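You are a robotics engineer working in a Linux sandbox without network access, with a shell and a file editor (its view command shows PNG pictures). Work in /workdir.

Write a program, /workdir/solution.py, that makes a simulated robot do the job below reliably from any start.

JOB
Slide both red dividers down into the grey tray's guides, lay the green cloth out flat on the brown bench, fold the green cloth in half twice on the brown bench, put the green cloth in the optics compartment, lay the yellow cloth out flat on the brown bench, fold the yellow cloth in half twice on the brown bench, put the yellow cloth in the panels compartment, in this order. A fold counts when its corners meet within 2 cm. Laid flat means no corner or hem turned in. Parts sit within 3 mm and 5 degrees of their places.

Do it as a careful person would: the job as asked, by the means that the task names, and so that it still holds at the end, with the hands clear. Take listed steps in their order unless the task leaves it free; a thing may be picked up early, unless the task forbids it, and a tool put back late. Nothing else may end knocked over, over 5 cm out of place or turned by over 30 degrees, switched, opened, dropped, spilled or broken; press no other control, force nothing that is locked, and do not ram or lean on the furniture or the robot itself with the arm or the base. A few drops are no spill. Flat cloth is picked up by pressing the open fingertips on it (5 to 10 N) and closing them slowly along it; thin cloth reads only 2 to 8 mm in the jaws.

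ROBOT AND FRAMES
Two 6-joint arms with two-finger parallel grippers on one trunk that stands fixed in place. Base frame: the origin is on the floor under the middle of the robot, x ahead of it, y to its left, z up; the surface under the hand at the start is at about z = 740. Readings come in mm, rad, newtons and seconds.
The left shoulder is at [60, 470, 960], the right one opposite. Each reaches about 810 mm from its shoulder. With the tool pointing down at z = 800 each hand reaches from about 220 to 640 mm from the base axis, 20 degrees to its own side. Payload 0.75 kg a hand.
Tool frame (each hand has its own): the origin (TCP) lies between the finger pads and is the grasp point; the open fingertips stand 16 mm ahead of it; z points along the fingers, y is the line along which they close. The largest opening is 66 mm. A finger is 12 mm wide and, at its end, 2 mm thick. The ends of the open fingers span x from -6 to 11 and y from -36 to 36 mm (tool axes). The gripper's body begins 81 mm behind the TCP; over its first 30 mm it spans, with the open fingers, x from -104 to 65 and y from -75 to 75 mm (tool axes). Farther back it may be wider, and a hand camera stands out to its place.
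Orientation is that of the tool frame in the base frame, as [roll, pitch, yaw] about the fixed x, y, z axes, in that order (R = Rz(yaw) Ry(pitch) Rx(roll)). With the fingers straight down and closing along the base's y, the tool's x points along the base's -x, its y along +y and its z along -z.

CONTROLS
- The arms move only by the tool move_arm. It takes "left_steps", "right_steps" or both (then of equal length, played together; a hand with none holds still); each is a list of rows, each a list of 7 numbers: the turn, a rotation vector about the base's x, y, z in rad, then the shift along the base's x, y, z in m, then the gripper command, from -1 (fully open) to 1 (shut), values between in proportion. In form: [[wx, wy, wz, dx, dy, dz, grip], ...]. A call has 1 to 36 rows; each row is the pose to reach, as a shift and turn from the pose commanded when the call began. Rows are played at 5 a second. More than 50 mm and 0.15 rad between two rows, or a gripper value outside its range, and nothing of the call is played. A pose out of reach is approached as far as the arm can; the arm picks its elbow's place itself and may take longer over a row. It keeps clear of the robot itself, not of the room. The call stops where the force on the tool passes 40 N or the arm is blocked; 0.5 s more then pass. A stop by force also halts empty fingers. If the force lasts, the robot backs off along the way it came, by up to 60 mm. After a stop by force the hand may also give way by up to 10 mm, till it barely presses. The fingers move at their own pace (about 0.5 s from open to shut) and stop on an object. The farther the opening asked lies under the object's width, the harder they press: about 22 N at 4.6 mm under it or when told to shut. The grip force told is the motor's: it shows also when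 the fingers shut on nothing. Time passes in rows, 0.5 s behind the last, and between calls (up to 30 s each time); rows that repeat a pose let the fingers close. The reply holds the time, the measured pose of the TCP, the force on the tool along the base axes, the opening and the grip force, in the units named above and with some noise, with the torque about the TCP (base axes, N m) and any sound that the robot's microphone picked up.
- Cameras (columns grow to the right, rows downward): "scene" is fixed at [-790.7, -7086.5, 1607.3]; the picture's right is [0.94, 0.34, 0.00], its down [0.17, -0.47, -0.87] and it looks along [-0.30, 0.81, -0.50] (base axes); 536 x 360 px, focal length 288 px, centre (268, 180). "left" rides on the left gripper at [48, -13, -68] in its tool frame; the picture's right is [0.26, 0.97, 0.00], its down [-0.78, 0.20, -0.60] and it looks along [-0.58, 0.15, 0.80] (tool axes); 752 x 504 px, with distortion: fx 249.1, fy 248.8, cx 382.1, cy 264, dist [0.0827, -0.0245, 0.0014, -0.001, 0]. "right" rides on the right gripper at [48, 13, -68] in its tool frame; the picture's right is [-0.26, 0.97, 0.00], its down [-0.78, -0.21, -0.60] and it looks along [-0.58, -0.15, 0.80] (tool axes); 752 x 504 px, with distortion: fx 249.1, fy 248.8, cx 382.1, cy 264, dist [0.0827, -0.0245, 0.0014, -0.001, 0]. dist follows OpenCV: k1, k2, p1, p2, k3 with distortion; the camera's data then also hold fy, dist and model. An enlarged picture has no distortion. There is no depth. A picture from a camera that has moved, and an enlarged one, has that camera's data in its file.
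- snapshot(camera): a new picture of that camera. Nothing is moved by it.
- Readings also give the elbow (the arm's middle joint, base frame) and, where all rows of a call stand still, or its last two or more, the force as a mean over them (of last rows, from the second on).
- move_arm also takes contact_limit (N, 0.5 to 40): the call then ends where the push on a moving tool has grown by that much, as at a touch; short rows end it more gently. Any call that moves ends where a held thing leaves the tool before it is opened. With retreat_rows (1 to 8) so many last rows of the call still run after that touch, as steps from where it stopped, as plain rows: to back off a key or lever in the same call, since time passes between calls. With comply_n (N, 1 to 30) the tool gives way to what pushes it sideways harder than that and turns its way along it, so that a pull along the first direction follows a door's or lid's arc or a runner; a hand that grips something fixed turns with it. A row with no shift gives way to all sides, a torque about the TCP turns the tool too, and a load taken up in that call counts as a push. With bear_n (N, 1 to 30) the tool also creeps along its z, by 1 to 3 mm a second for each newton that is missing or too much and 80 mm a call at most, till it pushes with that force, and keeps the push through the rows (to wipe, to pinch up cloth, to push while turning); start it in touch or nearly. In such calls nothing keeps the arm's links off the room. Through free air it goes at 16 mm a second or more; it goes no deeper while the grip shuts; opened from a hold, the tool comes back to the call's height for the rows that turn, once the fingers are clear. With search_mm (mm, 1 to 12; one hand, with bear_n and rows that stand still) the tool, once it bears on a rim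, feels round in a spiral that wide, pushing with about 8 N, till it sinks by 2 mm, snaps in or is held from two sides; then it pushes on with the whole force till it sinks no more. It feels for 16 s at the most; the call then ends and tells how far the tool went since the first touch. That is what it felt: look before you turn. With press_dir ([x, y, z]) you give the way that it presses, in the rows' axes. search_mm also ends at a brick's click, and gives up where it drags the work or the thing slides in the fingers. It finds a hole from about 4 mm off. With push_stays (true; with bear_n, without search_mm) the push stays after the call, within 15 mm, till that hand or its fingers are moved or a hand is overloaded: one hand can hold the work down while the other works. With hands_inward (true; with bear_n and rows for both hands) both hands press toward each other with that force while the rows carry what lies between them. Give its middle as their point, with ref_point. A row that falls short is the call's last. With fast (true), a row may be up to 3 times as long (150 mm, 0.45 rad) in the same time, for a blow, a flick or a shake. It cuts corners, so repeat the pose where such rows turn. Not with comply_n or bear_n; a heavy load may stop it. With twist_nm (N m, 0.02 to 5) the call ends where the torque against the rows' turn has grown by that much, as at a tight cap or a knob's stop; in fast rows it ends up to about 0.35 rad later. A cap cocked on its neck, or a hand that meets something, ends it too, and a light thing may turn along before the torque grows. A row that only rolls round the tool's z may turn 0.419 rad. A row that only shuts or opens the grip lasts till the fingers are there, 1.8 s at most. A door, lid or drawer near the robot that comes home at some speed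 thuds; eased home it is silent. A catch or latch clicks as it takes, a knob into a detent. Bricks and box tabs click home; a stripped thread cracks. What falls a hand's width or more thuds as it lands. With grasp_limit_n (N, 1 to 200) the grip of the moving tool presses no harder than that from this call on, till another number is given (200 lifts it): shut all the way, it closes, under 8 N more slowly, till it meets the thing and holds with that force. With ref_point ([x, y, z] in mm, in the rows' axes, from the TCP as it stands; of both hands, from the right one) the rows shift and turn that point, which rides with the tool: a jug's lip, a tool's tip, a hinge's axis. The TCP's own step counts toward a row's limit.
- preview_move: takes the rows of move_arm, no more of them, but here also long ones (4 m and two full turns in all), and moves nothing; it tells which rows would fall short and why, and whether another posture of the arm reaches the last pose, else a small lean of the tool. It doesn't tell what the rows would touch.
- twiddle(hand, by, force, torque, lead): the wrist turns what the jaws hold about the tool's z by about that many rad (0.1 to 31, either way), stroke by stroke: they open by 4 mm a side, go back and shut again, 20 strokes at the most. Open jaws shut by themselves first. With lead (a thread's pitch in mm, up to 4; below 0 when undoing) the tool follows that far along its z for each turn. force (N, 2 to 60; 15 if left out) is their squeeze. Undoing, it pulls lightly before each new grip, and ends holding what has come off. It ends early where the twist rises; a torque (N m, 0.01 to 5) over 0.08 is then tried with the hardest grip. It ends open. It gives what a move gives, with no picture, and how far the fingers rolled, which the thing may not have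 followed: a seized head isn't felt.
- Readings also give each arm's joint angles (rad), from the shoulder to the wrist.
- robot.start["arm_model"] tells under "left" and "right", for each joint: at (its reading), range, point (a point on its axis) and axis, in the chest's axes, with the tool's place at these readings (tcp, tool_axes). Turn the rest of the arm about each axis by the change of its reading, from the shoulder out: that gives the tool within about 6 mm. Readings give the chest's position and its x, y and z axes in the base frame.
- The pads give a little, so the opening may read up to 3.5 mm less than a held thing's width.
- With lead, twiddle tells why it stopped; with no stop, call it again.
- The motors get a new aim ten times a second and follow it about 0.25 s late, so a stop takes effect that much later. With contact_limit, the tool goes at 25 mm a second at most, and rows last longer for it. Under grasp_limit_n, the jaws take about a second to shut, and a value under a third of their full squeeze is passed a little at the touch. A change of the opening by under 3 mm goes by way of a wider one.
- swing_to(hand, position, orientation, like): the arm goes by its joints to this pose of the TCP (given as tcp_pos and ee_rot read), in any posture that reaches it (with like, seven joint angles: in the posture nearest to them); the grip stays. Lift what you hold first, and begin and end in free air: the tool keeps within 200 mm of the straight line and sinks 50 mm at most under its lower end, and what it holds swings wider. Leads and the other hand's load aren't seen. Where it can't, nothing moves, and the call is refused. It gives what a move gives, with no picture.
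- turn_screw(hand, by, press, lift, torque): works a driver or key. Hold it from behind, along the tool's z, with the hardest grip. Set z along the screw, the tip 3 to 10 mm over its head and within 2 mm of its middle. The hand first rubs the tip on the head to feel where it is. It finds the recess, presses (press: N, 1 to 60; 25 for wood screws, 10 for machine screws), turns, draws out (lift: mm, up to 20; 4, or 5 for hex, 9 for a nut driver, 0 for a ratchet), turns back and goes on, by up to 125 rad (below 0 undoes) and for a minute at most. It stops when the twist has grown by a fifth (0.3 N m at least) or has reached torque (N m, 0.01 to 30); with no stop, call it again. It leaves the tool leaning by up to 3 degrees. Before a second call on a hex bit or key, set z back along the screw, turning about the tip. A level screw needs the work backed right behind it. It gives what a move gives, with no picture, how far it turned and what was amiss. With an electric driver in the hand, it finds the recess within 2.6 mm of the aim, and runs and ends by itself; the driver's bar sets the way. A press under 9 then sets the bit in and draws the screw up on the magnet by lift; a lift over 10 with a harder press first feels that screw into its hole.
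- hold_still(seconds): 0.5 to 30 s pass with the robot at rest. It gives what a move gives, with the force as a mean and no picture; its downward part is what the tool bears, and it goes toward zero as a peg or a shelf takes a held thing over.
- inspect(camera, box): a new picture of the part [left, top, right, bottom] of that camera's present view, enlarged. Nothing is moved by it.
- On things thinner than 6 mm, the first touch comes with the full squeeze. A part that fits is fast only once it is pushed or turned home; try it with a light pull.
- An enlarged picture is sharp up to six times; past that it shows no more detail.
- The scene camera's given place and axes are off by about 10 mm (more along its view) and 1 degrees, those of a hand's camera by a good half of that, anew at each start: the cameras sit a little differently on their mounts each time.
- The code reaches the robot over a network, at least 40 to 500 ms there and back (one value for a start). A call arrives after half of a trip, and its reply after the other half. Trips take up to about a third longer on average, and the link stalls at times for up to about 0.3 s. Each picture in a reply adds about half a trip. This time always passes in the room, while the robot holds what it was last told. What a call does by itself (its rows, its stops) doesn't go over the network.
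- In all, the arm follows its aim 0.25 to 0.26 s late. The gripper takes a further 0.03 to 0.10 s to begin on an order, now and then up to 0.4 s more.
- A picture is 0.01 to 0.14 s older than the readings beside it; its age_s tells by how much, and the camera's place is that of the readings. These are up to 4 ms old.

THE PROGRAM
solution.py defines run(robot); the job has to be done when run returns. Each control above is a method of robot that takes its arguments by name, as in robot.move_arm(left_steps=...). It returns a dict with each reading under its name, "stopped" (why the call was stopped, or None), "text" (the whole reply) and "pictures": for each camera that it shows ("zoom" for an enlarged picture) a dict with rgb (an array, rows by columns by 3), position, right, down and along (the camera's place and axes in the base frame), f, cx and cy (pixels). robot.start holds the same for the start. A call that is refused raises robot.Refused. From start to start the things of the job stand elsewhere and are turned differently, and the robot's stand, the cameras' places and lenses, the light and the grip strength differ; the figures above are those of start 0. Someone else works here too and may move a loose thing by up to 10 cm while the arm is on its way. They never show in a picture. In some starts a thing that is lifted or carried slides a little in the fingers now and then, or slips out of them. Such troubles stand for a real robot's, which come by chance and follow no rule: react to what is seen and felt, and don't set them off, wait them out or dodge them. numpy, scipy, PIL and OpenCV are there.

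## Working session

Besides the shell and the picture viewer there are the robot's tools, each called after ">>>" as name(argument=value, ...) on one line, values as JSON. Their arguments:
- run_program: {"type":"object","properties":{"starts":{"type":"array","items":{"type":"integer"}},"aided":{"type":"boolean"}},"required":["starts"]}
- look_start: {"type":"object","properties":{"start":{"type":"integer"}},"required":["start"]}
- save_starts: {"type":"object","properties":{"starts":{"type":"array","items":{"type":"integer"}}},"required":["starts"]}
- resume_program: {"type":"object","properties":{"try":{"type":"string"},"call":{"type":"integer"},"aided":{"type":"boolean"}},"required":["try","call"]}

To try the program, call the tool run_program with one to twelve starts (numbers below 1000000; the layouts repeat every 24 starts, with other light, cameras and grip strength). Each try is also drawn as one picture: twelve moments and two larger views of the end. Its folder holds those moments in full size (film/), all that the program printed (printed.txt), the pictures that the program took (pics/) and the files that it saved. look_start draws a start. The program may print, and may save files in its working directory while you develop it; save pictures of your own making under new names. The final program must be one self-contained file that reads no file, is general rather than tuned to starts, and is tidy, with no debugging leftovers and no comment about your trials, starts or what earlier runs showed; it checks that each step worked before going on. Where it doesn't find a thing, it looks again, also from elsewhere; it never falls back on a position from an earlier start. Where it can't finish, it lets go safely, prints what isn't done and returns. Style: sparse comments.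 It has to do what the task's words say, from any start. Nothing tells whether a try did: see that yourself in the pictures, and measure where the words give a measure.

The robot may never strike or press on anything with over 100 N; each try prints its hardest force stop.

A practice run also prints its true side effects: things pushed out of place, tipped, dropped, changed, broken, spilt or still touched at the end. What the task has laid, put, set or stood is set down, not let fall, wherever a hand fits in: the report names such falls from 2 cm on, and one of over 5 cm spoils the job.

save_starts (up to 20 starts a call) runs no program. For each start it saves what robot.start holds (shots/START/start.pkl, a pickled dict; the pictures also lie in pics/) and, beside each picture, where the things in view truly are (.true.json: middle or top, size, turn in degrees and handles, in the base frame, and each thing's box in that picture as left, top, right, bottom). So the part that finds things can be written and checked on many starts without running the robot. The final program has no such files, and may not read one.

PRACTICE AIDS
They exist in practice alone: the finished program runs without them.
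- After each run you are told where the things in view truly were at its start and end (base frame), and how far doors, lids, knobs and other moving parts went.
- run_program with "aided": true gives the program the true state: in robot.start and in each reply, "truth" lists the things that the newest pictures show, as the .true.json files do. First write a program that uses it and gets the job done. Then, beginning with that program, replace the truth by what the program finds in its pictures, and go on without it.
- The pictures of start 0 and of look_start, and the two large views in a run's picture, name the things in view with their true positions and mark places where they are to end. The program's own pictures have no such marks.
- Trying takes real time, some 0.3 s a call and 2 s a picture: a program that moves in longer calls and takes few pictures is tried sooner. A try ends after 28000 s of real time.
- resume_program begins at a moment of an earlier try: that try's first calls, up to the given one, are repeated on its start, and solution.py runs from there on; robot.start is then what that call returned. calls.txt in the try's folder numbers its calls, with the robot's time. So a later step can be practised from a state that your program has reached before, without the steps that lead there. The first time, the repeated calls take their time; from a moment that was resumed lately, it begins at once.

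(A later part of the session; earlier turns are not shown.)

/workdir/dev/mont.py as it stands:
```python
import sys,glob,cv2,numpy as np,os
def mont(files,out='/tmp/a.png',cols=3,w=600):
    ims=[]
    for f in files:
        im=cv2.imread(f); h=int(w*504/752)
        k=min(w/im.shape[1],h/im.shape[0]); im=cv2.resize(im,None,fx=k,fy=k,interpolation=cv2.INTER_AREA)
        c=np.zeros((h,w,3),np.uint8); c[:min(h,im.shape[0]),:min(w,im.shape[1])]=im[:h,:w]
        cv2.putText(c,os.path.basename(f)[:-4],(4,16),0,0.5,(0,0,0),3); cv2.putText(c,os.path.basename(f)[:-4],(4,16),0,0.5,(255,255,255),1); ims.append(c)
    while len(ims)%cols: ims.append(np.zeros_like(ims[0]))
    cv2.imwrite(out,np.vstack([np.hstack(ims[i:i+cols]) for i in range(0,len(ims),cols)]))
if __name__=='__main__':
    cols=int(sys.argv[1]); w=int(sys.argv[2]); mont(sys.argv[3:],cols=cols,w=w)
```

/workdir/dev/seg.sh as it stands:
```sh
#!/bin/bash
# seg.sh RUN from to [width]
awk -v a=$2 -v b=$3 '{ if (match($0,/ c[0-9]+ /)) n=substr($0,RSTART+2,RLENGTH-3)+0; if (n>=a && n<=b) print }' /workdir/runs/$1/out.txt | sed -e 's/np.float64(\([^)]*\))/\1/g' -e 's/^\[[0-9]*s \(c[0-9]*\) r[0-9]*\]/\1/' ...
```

>>> resume_program(try="064_start1", call=213, aided=true)

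```text
start 1: the program ran to its end; ended at 526 s after 58 calls; force stops 0; side effects: none; picture: runs/087_start1/film.png
truly, at the start (base frame, mm): divider middle [394.0, -157.0, 762.0], turned 166.0 degrees; divider middle [550.0, -75.0, 762.0], turned -170.0 degrees; green cloth middle [341.0, 162.0, 758.0], its own corners [[331.0, 151.0, 740.0], [301.0, 97.0, 749.0], [329.0, 117.0, 776.0], [384.0, 235.0, 741.0]], 27% lying open; brown bench top [585.0, -100.0, 740.0], turned -90.0 degrees; optics compartment top [365.0, -410.0, 744.0], turned -90.0 degrees; yellow cloth middle [532.0, 215.0, 762.0], its own corners [[502.0, 321.0, 741.0], [490.0, 219.0, 741.0], [473.0, 172.0, 741.0], [595.0, 140.0, 743.0]], 23% lying open; panels compartment top [589.0, -410.0, 744.0], turned -90.0 degrees
truly, at the end (base frame, mm): divider middle [498.0, -409.0, 766.0], turned 90.0 degrees; divider middle [456.0, -410.0, 766.0], turned 90.0 degrees; green cloth middle [367.0, -416.0, 751.0], its own corners [[302.0, -360.0, 754.0], [303.0, -358.0, 748.0], [301.0, -356.0, 746.0], [297.0, -367.0, 745.0]], 24% lying open; brown bench top [585.0, -100.0, 740.0], turned -90.0 degrees; optics compartment top [364.0, -410.0, 744.0], turned -90.0 degrees; yellow cloth middle [661.0, 345.0, 756.0], its own corners [[600.0, 316.0, 757.0], [620.0, 411.0, 742.0], [673.0, 307.0, 741.0], [642.0, 373.0, 740.0]], 18% lying open; panels compartment top [588.0, -410.0, 744.0], turned -90.0 degrees; cloth tray middle [476.0, -410.0, 757.0], turned -90.0 degrees
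```

```bash
cd /workdir; dev/seg.sh 087_start1 7 100 170 | grep -v -E "motion|folded"; python3 dev/mont.py 3 500 $(ls runs/087_start1/pics/*zoom.png | tail -7 | grep -v xx | sed -n '2p;4,7p') $(ls runs/087_start1/pics/*right.png | tail -3 | head -1)
```

```text
c11 closed [([2.1,0.1,3.3],7.8),([-0.2,1.3,3.8],9.2)]
c12 took [('l',7.1,-92,0.3),('r',1.8,87,0.3)]
c13 took l[413,131,17]w7.1 r[404,-109,17]w1.8 [[509,-128,13],[292,-111,8],[304,149,6],[515,126,1]] 0.85 25.0
c15 hanging l[406,132,133]w7.1 r[408,-108,136]w1.8 [[439,-121,23],[407,-111,12],[405,149,19],[410,132,19]] 0.14 140.0
c17 laid l[376,229,16]w2.3 r[376,-11,14]w1.8 [[257,-22,1],[258,-10,9],[261,251,5],[260,240,1]] 0.5 26.0
c22 look green area 0.522 sure 1.00 sides [134. 274. 132. 262.] gaps [8.8 9.2 6.4 2.9] [[387,247],[253,255],[252,-19],[384,-15]]
c22    truth [[256,-22,1],[257,-10,9],[259,251,5],[260,240,1]] 0.51 17.0
c22 RES F1 True L[-1,11,4] R[1,12,8]
c28 closed [([-4.0,-3.1,3.3],4.6)]
c29 took [('l',1.8,0,0.13)]
c30 took l[319,13,15]w1.8 [[269,-18,12],[263,6,33],[259,251,5],[260,240,1]] 0.47 33.0
c32 drawn l[319,-100,114]w1.8 [[271,-132,101],[261,-94,112],[246,95,5],[248,87,1]] 0.4 120.0
c37 turned l[305,96,15]w1.8 [[264,102,30],[249,101,12],[245,99,4],[246,90,1]] 0.26 30.0
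c40 released l[305,124,78]w19.8 r[210,-151,276]w65.8 [[254,98,22],[244,100,5],[245,99,4],[246,90,1]] 0.27 22.0
c43 look green area 0.257 sure 1.00 sides [133. 130. 134. 129.] gaps [4.2 5.3 4.2 3.2] [[376,114],[243,104],[253,-26],[387,-15]]
c43    truth [[254,98,22],[244,100,5],[245,99,4],[246,90,1]] 0.27 22.0
c43 RES F1 True L[-1,11,4] R[1,12,8] F2 True max 24 pairs [ 2. 10.] open 0.27 top 22.0
c49 closed [([-1.0,0.3,2.5],2.5)]
c50 took [('r',2.5,140,0.15)]
c51 took r[373,-6,14]w2.5 [[254,86,10],[252,92,3],[253,92,2],[252,83,1]] 0.23 34.0
c51 yaw [140.31 134.89]
c54 laid r[422,-464,23]w2.3 [[304,-361,13],[305,-360,8],[302,-358,6],[299,-369,5]] 0.23 39.0
c58 look green area 0.242 sure 1.00 sides [141. 147. 116. 111.] gaps [ 2.4 10.6  6.5  7.4] [[436,-358],[294,-352],[321,-497],[433,-469]]
c58    truth [[304,-362,14],[305,-360,8],[303,-358,6],[299,-369,5]] 0.24 37.0
c58 RES stow max 12 pairs [3. 6.] open 0.24 top 37.0 [3,-6]
c58 RES F1 True L[-1,11,4] R[1,12,8] F2 True max 24 pairs [ 2. 10.] open 0.27 top 22.0 stow False max 12 pairs [3. 6.] open 0.24 top 37.0 05:08:53
```

View /tmp/a.png

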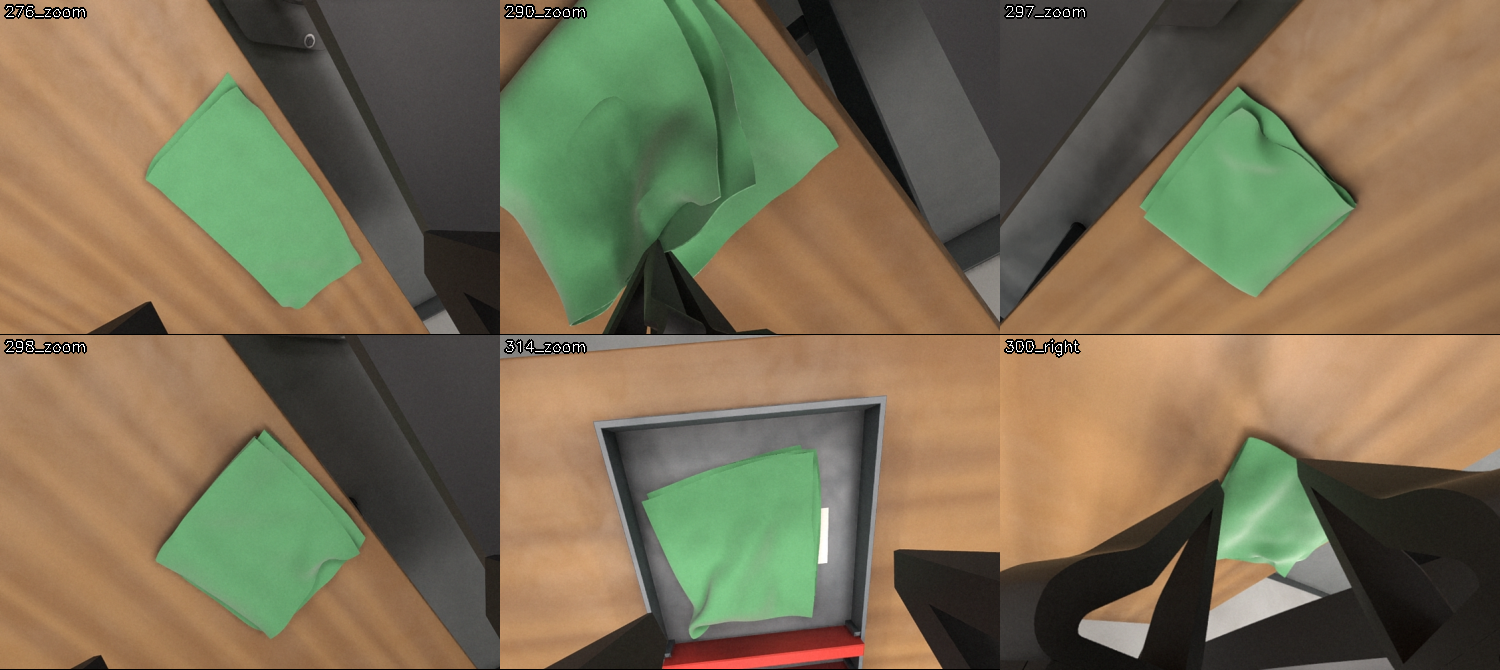

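```bash
cd /workdir; wc -l src/*.py dev/x36.py; cat dev/x36.py
```

```text
   145 src/p0_base.py
   308 src/p1_arm.py
   237 src/p2_view.py
   137 src/p3_survey.py
   146 src/p4_cell.py
   125 src/p5_dividers.py
   283 src/p6_insert.py
   124 src/p7_sheet.py
   259 src/p8_hands.py
   236 src/p9_cloth.py
   154 src/pa_fold.py
    59 src/pb_run.py
   103 dev/x36.py
  2316 total
def strip_y(w):
    left = w.cell.left; x = w.edge + 22 + CLOTH_SIDE / 4
    return left.shoulder[1] - np.sqrt(P['reach'] ** 2 - (x - left.shoulder[0]) ** 2) + CLOTH_SIDE / 2 - 9

def first_fold(w, sheet):
    cell, hands = w.cell, w.hands
    fl, nl, nr, fr = quadrangle(sheet.outline)
    ends = {cell.left: (fl + nl) / 2, cell.right: (fr + nr) / 2}
    along = unit(ends[cell.left] - ends[cell.right])
    grips = {a: Grip(e - a.side * P['inset'] * along, across(along), P['op'], 3.5, facing=-a.side * along) for a, e in ends.items()}
    hands.take(grips, sheet, push=10)
    trace_cloth(w, 'took')
    yaws = {a: -a.side * np.pi / 2 for a in cell.arms}
    y = strip_y(w); e = w.edge; x0 = e + 22
    mid = (cell.left.tip + cell.right.tip) / 2
    span = norm(cell.left.tip - cell.right.tip); turn = wrap(heading(along) - np.pi / 2)
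    hands.move_pair([hands.pair_poses(raised(mid, 60), span, {a: yaws[a] + turn for a in yaws}, turn), hands.pair_poses(raised(mid, 135), span, yaws)], step=16, rest=2)
    trace_cloth(w, 'hanging')
    way = [(e - 20, 135, -0.4), (e - 15, 75, -0.5), (e + 40, 45, -0.5), (e + 85, 25, -0.35), (x0 + 95, 15, -0.4), (x0 + 115, 10, -0.4)]
    hands.move_pair(hands.pair_way(way, y, yaws), step=16, rest=1)
    trace_cloth(w, 'laid')
    poses = {a: a.pose for a in cell.arms}
    def shifted(dx, z, op): return {a: [(*hands.held_pose(a, raised(p + [dx, 0, 0], z), *yaw_and_lean(R), wanted=0.3), op)] for a, (p, R) in poses.items()}
    cell.move(shifted(9, 12, 20), step=3.5, rest=1)
    cell.move({a: p + q for (a, p), q in zip(shifted(9 + P['wipe'], 12, 20).items(), shifted(15 + P['wipe'], 70, 20).values())}, step=8)
    w.where = vec(x0 + 65, y)

def second_fold(w, sheet):
    cell, hands, (arm, watcher) = w.cell, w.hands, w.cell.arms
    far_left, near_left, near_right, far_right = quadrangle(sheet.outline)
    end, other_end = (near_right + far_right) / 2, (near_left + far_left) / 2
    outward = unit(end - other_end)
    hands.take({arm: scoop(end, outward, P['d'], steps=P['st'])}, sheet, push=P['push'])
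    trace_cloth(w, "took")
    yaw, lean = yaw_and_lean(arm.pose[1]); start = arm.tip[:2]
    top = start + P['draw'] * outward; shift = (P['draw'] + P['k']) * outward
    cell.move({arm: [hands.held_pose(arm, raised(xy, h), yaw, lean, 0.3) for xy, h in ((start + 10 * outward, 50), (top, 70), (top, P['h']))],
               watcher: [cell.viewpoint(watcher, raised(other_end + shift), height=P['wh'], back=P['wb'])]}, step=12, rest=1)
    trace_cloth(w, f"drawn")
    def measured(shift, spread):
        views = [cell.snap(watcher, ring(other_end + shift, 120))]
        trace_image('watch', views[0].rgb[..., ::-1])
        moved, misfit = sheet.motion_seen(views, other_end, 90, spread, shift)
        if misfit > 4: raise Failure("the lower half has moved")
        w.where = moved(other_end + outward * CLOTH_SIDE / 4)
        return moved
    moved = measured(shift, [10, 20, 0.1])
    def arc(moved, steps):
        goal, way = moved(other_end + P['over'] * outward), moved(other_end) - moved(other_end + outward)
        turned = yaw + wrap(heading(way) - heading(-outward))
        return [hands.held_pose(arm, raised(goal - far * way, h), turned, 0 * way, 0.3) for far, h in steps]
    cell.move({arm: arc(moved, [(125, 100), (90, 80)])}, step=14, rest=1)
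    hands.check_hold([arm])
    moved = measured(moved(other_end) - other_end, [10, 10, 0.1])
    path = arc(moved, [(66, 66), (30, 39), (0, 13)])
    cell.move({arm: path}, step=14, rest=1)
    cell.settle({arm: path[-1]}, within=2, tries=1)
    trace_cloth(w, "turned")
    hands.release([arm], -outward)
    trace_cloth(w, "released")

def stow(w, sheet, compartment):
    cell, hands, arm = w.cell, w.hands, w.cell.right
    goal = compartments(cell.scene.tray)[compartment]
    fl, nl, nr, fr = quadrangle(sheet.outline)
    corner, opposite = (fr, nl) if P['at'] == 'C' else (nr, fl)
    outward = unit(corner - opposite); ins = P['ins']
    hands.take({arm: Grip(corner - ins * outward, across(outward), 2 * ins + 12, 6)}, sheet, push=P['push2'])
    trace_cloth(w, "took")
    way = unit(cell.scene.tray.R[:2, 0] * np.sign(cell.scene.tray.R[0, 0]) - cell.scene.tray.R[:2, 1] * np.sign(cell.scene.tray.R[1, 1]))
    start, (yaw, lean) = arm.tip[:2], yaw_and_lean(arm.pose[1])
    half = CLOTH_SIDE / 4 * 2 ** 0.5; length = 2 * half - ins
    turned = yaw + wrap(heading(way) - heading(outward)); trace('yaw', np.degrees([yaw, turned])); end = goal + way * (half - ins + P['beyond']); rim = goal - way * 122
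    if P['mode'] == 'hang':
        path = [(start, 0.5 * length, yaw, lean), (start - outward * 0.15 * length, length, yaw, lean),
                (start - outward * 0.2 * length, length + 45, yaw, lean), (rim - way * 10, length + 45, turned, 0 * way)]
        cell.move({arm: [hands.held_pose(arm, raised(xy, height), *turn) for xy, height, *turn in path]}, step=16, rest=2)
        trace_cloth(w, "hanging")
        path = [(rim + way * 15, length + 25), (rim + way * 35, length - 8), (rim + way * 75, length - 35), (end - way * 65, 75), (end - way * 20, 35), (end, 17)]
    else:
        path = [(start + 30 * outward, 30), (rim - way * 50, P['zl'] - 5), (rim + way * 30, P['zl']), (end - way * 65, P['zl'] - 5), (end - way * 20, 35), (end, 17)]
    cell.move({arm: [hands.held_pose(arm, raised(xy, height), turned) for xy, height in path]}, step=10, rest=1)
    trace_cloth(w, "laid")
    hands.release([arm], way, 0)
    w.where = goal
    return w.lies_stowed(goal)

def run(robot):
    global P
    job = next_job(); P = dict(reach=550, inset=14, op=30, where=(415, 0), colour='green', do='12', d=26, st=(4.5, 1.8), push=7, draw=115, k=55, h=115, wh=330, wb=330, over=9,
                               ins=15, wipe=22, zl=60, at='C', push2=7, mode='low', beyond=0, comp=0); P.update(eval('dict(' + job + ')'))
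    trace(job, _tm.strftime('%T'))
    c = resumed(robot, P['base']); w = work_on(c, P['colour'], P['where']); out = []
    sheet = w.look(230 if '1' in P['do'] else 190)
    try:
        if '1' in P['do']:
            first_fold(w, sheet); sheet = w.look(190); out += ['F1', is_folded(sheet, 1), pairs_of(w.colour)]; trace('RES', *out)
        if '2' in P['do']:
            second_fold(w, sheet); sheet = w.look(140); out += ['F2', is_folded(sheet, 2), spread_of(w.colour)]; trace('RES', *out)
        if 's' in P['do']:
            out += ['stow', stow(w, sheet, P['comp']), spread_of(w.colour)]
    except Failure as f: trace_failure(f); out += [f]
    trace('RES', *out, _tm.strftime('%T')); result(job, '|', *out)
```

```bash
cd /workdir; cat src/pa_fold.py src/pb_run.py
```

```text
MOST_STEPS, MOST_MISSES = 60, 8
END_STEPS, PACK_STEPS = (4.0, 4.0), (2.0, 1.0)


def is_folded(sheet, folds):
    """Whether the silhouette is that of the cloth with its edges meeting, folded once or twice."""
    if abs(sheet.cover * 2 ** folds - 1) > 0.16:
        return False
    corners, sides, gaps = sheet.measures()
    excess = sides - CLOTH_SIDE / np.tile([2, folds], 2)
    trace("folded?", folds, excess.round(), gaps.round(), overshoot(sheet.outline, corners))  #dbg
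    return excess.max() < 14 and excess.min() > -16 and gaps.max() < 13 and overshoot(sheet.outline, corners) < 11


class ClothWork(Spreader):
    """Spreads, folds and stows one cloth."""

    def run(self, compartment):
        """Goes on by what each look shows; a fold that fails is begun again from the flat cloth."""
        folds = 0
        for _ in range(MOST_STEPS):
            try:
                sheet = self.look((230, 190, 130)[folds])
                hopeful = self.missed < 2
                if hopeful and folds == 2 and is_folded(sheet, 2):
                    trace("RES F2", spread_of(self.colour))  #dbg
                    if self.stow(sheet, compartment):
                        return
                    folds = 0
                elif hopeful and folds and is_folded(sheet, 1):
                    trace("RES F1", spread_of(self.colour))  #dbg
                    folds = 2
                    self.second_fold(sheet)
                elif hopeful and self.lies_flat(sheet):
                    trace("RES flat", spread_of(self.colour))  #dbg
                    folds, self.marks, self.best = 1, [], 0.0
                    self.first_fold(sheet)
                else:
                    if folds: trace("RES undone", folds, spread_of(self.colour))  #dbg
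                    folds = 0
                    self.spread(sheet)
                self.missed = 0
            except Failure as failure:
                trace_failure(failure)  #dbg
                self.missed += 1
                self.put_down()
                if self.missed >= MOST_MISSES:
                    raise
        raise Failure(f"the {self.colour} cloth doesn't stay folded")

    def turn_over(self, goals, way, lean, floor, corrected):
        """Carries the held edge in an arc, like a page, till the hands are at their goals; lets go there.

        Past the top of the arc, the function corrected tells how the layer below has moved.
        """
        cell, hands, half = self.cell, self.hands, norm(way) / 2
        starts, outward = {arm: yaw_and_lean(arm.pose[1]) for arm in goals}, unit(way)

        def arc(arm, steps):
            yaw, leaning = starts[arm]
            mirrored = yaw - 2 * wrap(yaw - heading(across(way)), np.pi)
            aside = np.clip(leaning @ across(outward), -0.3, 0.3) * across(outward)
            return [hands.held_pose(arm, raised(goals[arm] - (1 - share) * way, max(height * half, floor)), yaw + share * (mirrored - yaw),
                                    leaning + share * (aside - leaning) - lean * outward * np.interp(share, [0.6, 0.95], [0, 1]), wanted=0.3)
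                    for share, height in steps]

        cell.move({arm: arc(arm, [(0.14, 0.4), (0.3, 0.58), (0.5, 0.8), (0.62, 0.68)]) for arm in goals}, step=14, rest=1)
        hands.check_hold(goals)
        goals = corrected()
        paths = {arm: arc(arm, [(0.72, 0.56), (0.875, 0.33), (1, 0)]) for arm in goals}
        cell.move(paths, step=14, rest=1)
        hands.check_hold(goals)
        cell.settle({arm: path[-1] for arm, path in paths.items()}, within=2, tries=1)
        trace_cloth(self, "turned")  #dbg
        hands.release(goals, outward)
        trace_cloth(self, "released")  #dbg
        hands.smooth_here({arm: goal - 6 * outward for arm, goal in goals.items()}, outward)

    def first_fold(self, sheet):
        """Lays the far hem on the near one."""
        far_left, near_left, near_right, far_right = quadrangle(sheet.outline)
        along = unit(near_left - near_right)
        left, right = self.cell.arms
        ends = (norm(sheet.outline - corner).argmin() for corner in (far_right, far_left))
        self.hands.take(dict(zip((right, left), hem_grips(sheet, *ends))), sheet)
        trace_cloth(self, "took")  #dbg
        corners = {left: near_left, right: near_right}
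        goals = {arm: corner - arm.side * CORNER_INSET * along - HEM_OVERHANG * across(along) for arm, corner in corners.items()}

        def corrected():
            fits = {arm: sheet.motion_seen([self.cell.snap(arm)], corner, 60, [8, 8, 0.05]) for arm, corner in corners.items()}
            return {arm: moved(goals[arm]) if misfit < 3 else goals[arm] for arm, (moved, misfit) in fits.items()}

        self.turn_over(goals, across(along) * (CLOTH_SIDE - 2 * HEM_OVERHANG), 0.6, 10, corrected)
        self.where = (near_left + near_right) / 2 - across(along) * CLOTH_SIDE / 4

    def second_fold(self, sheet):
        """Draws the doubled cloth within the right hand's reach and lays its right end on the left one."""
        cell, (watcher, arm) = self.cell, self.cell.arms
        far_left, near_left, near_right, far_right = quadrangle(sheet.outline)
        end, other_end = (near_right + far_right) / 2, (near_left + far_left) / 2
        outward = unit(end - other_end)
        self.hands.take({arm: scoop(end, outward, END_DEPTH, steps=END_STEPS)}, sheet)
        trace_cloth(self, "took")  #dbg
        goal = other_end + END_OVERHANG * outward
        draw = next(d for d in range(0, 250, 10) if norm(goal + d * outward - arm.shoulder[:2]) < 575
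                    or cell.scene.tray.clearance((end + other_end) / 2 + d * outward) < 50) * outward
        cell.move({arm: [(raised(arm.tip, 46), arm.pose[1]), (raised(arm.tip[:2] + draw, 46), arm.pose[1])],
                   watcher: [cell.viewpoint(watcher, raised(other_end + draw), height=300, back=200)]}, step=12, rest=1)
        trace_cloth(self, f"drawn {draw}")  #dbg

        def measured(shift):
            view = cell.snap(watcher, ring(other_end + shift, 120))
            moved, misfit = sheet.motion_seen([view], other_end, 100, [10, 10, 0.1], shift)
            if misfit > 4:
                raise Failure("the lower half has moved")
            self.where = moved(other_end + outward * CLOTH_SIDE / 4)
            return moved

        moved = measured(draw)
        self.turn_over({arm: moved(goal)}, moved(goal) - moved(end - 20 * outward), 0.0, 13,
                       lambda: {arm: measured(moved(other_end) - other_end)(goal)})

    def stow(self, sheet, compartment):
        """Takes the folded cloth by its last crease and draws it over the tray's rim into the compartment."""
        cell, hands, arm = self.cell, self.hands, self.cell.right
        cell.look_into_tray()
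        goal = compartments(cell.scene.tray)[compartment]
        far_left, near_left, near_right, far_right = quadrangle(sheet.outline)
        outward, way = unit(far_right + near_right - far_left - near_left), -cell.scene.tray.R[:2, 1] * np.sign(cell.scene.tray.R[1, 1])
        hands.take({arm: scoop((far_right + near_right) / 2, outward, PACK_DEPTH, vec(1, 0), steps=PACK_STEPS)}, sheet)
        trace_cloth(self, "took")  #dbg
        start, (yaw, lean) = arm.tip[:2], yaw_and_lean(arm.pose[1])
        length, turned = CLOTH_SIDE / 2 - PACK_OVERHANG, yaw + wrap(heading(way) - heading(outward))
        rim, end = goal - way * TRAY_HALF[1], goal + way * (CLOTH_SIDE / 4 - PACK_OVERHANG)
        path = [(start, 0.5 * length, yaw, lean), (start - outward * 0.15 * length, length, yaw, lean),
                (start - outward * 0.2 * length, length + 25, yaw, lean), (rim - way * 35, length + 25, turned, 0 * way)]
        cell.move({arm: [hands.held_pose(arm, raised(xy, height), *turn) for xy, height, *turn in path]}, step=16, rest=2)
        trace_cloth(self, "hanging")  #dbg
        hands.check_hold([arm])
        path = [(rim - way * 35, length + 14), (rim, length + 8), (rim + way * 45, 85), (rim + way * 90, 48), (end - way * 8, 24), (end, 17)]
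        cell.move({arm: [hands.held_pose(arm, raised(xy, height), turned) for xy, height in path]}, step=10, rest=1)
        trace_cloth(self, "laid")  #dbg
        hands.release([arm], way, 0)
        self.where = goal
        return self.lies_stowed(goal)

    def lies_stowed(self, goal):
        cell = self.cell
        sheet = Sheet([cell.look_at_compartment(goal)], self.colour, cell.scene.tray, goal, reach=200, cell=1, height=7)
        trace_sheet(self, sheet)  #dbg
        trace("RES stow", spread_of(self.colour), I(sheet.centre - goal))  #dbg
        inside = np.abs((sheet.outline - goal) @ cell.scene.tray.R[:2, :2]) < COMPARTMENT_HALF + 3
        return is_folded(sheet, 2) and inside.all()
CLOTHS = (("green", "OPTICS"), ("yellow", "PANELS"))


def lettering(ink):
    """A line of print, cut out and brought to a standard size and contrast."""
    left, top, width, height = cv2.boundingRect((ink > 0.5 * ink.max()).astype(np.uint8))
    line = cv2.resize(ink[top:top + height, left:left + width].astype(np.float32), (96, 20), interpolation=cv2.INTER_AREA)
    line = cv2.GaussianBlur(line, (0, 0), 1.2)
    return (line - line.mean()) / (line.std() + 1e-6)


def label_likeness(view, tray, middle, words):
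    """How much the label on a compartment's floor looks like each of the words."""
    offsets = Plan((0, 0), COMPARTMENT_HALF[::-1] - 12, 0.5).xy[..., ::-1] @ tray.R[:2, :2].T
    pixels = view.project(raised(middle + offsets, TRAY_FLOOR - BENCH_Z)).astype(np.float32)
    floor = cv2.remap(view.rgb.mean(2).astype(np.float32), pixels[..., 0], pixels[..., 1], cv2.INTER_LINEAR)
    paper = cv2.morphologyEx(floor, cv2.MORPH_CLOSE, disc(8))
    labels = blobs(shrunk(paper > (np.median(paper) + np.percentile(paper, 98)) / 2, 3), 3000)
    if not labels:
        return np.zeros(len(words))
    seen = lettering((paper - floor) * labels[0])
    printed = [lettering(cv2.putText(np.zeros((100, 400), np.uint8), word, (10, 70), cv2.FONT_HERSHEY_SIMPLEX, 2, 255, 8))
               for word in words]
    return vec(*(max((seen * line).mean(), (seen[::-1, ::-1] * line).mean()) for line in printed))


def read_labels(cell, words):
    """The index of each word's compartment."""
    for _ in range(3):
        near, far = (label_likeness(cell.look_at_compartment(middle), cell.scene.tray, middle, words)
                     for middle in compartments(cell.scene.tray))
        lead = near[0] + far[1] - near[1] - far[0]
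        trace("labels", near, far)  #dbg
        if abs(lead) > 0.15:
            return (0, 1) if lead > 0 else (1, 0)
        cell.look_into_tray()
    raise Failure("the compartments' labels can't be read")


def run(robot):
    cell = Cell(robot)
    left_to_do = ["both dividers into their guides"] + [f"the {colour} cloth into {word}" for colour, word in CLOTHS]
    try:
        views = cell.survey()
        trace_start(robot, cell)  #dbg
        DividerWork(cell, views).run()
        left_to_do.pop(0)
        places = read_labels(cell, [word for _, word in CLOTHS])
        cell.let_go()
        first, second = (ClothWork(cell, colour, views) for colour, _ in CLOTHS)
        second.make_room(first.where)
        for work, place in zip((first, second), places):
            work.run(place)
            left_to_do.pop(0)
    except (Failure, robot.Refused) as failure:
        trace_failure(failure)  #dbg
        print(f"Not done: {', '.join(left_to_do)} ({failure}).")
    with suppress(Failure, robot.Refused):
        cell.let_go()
```

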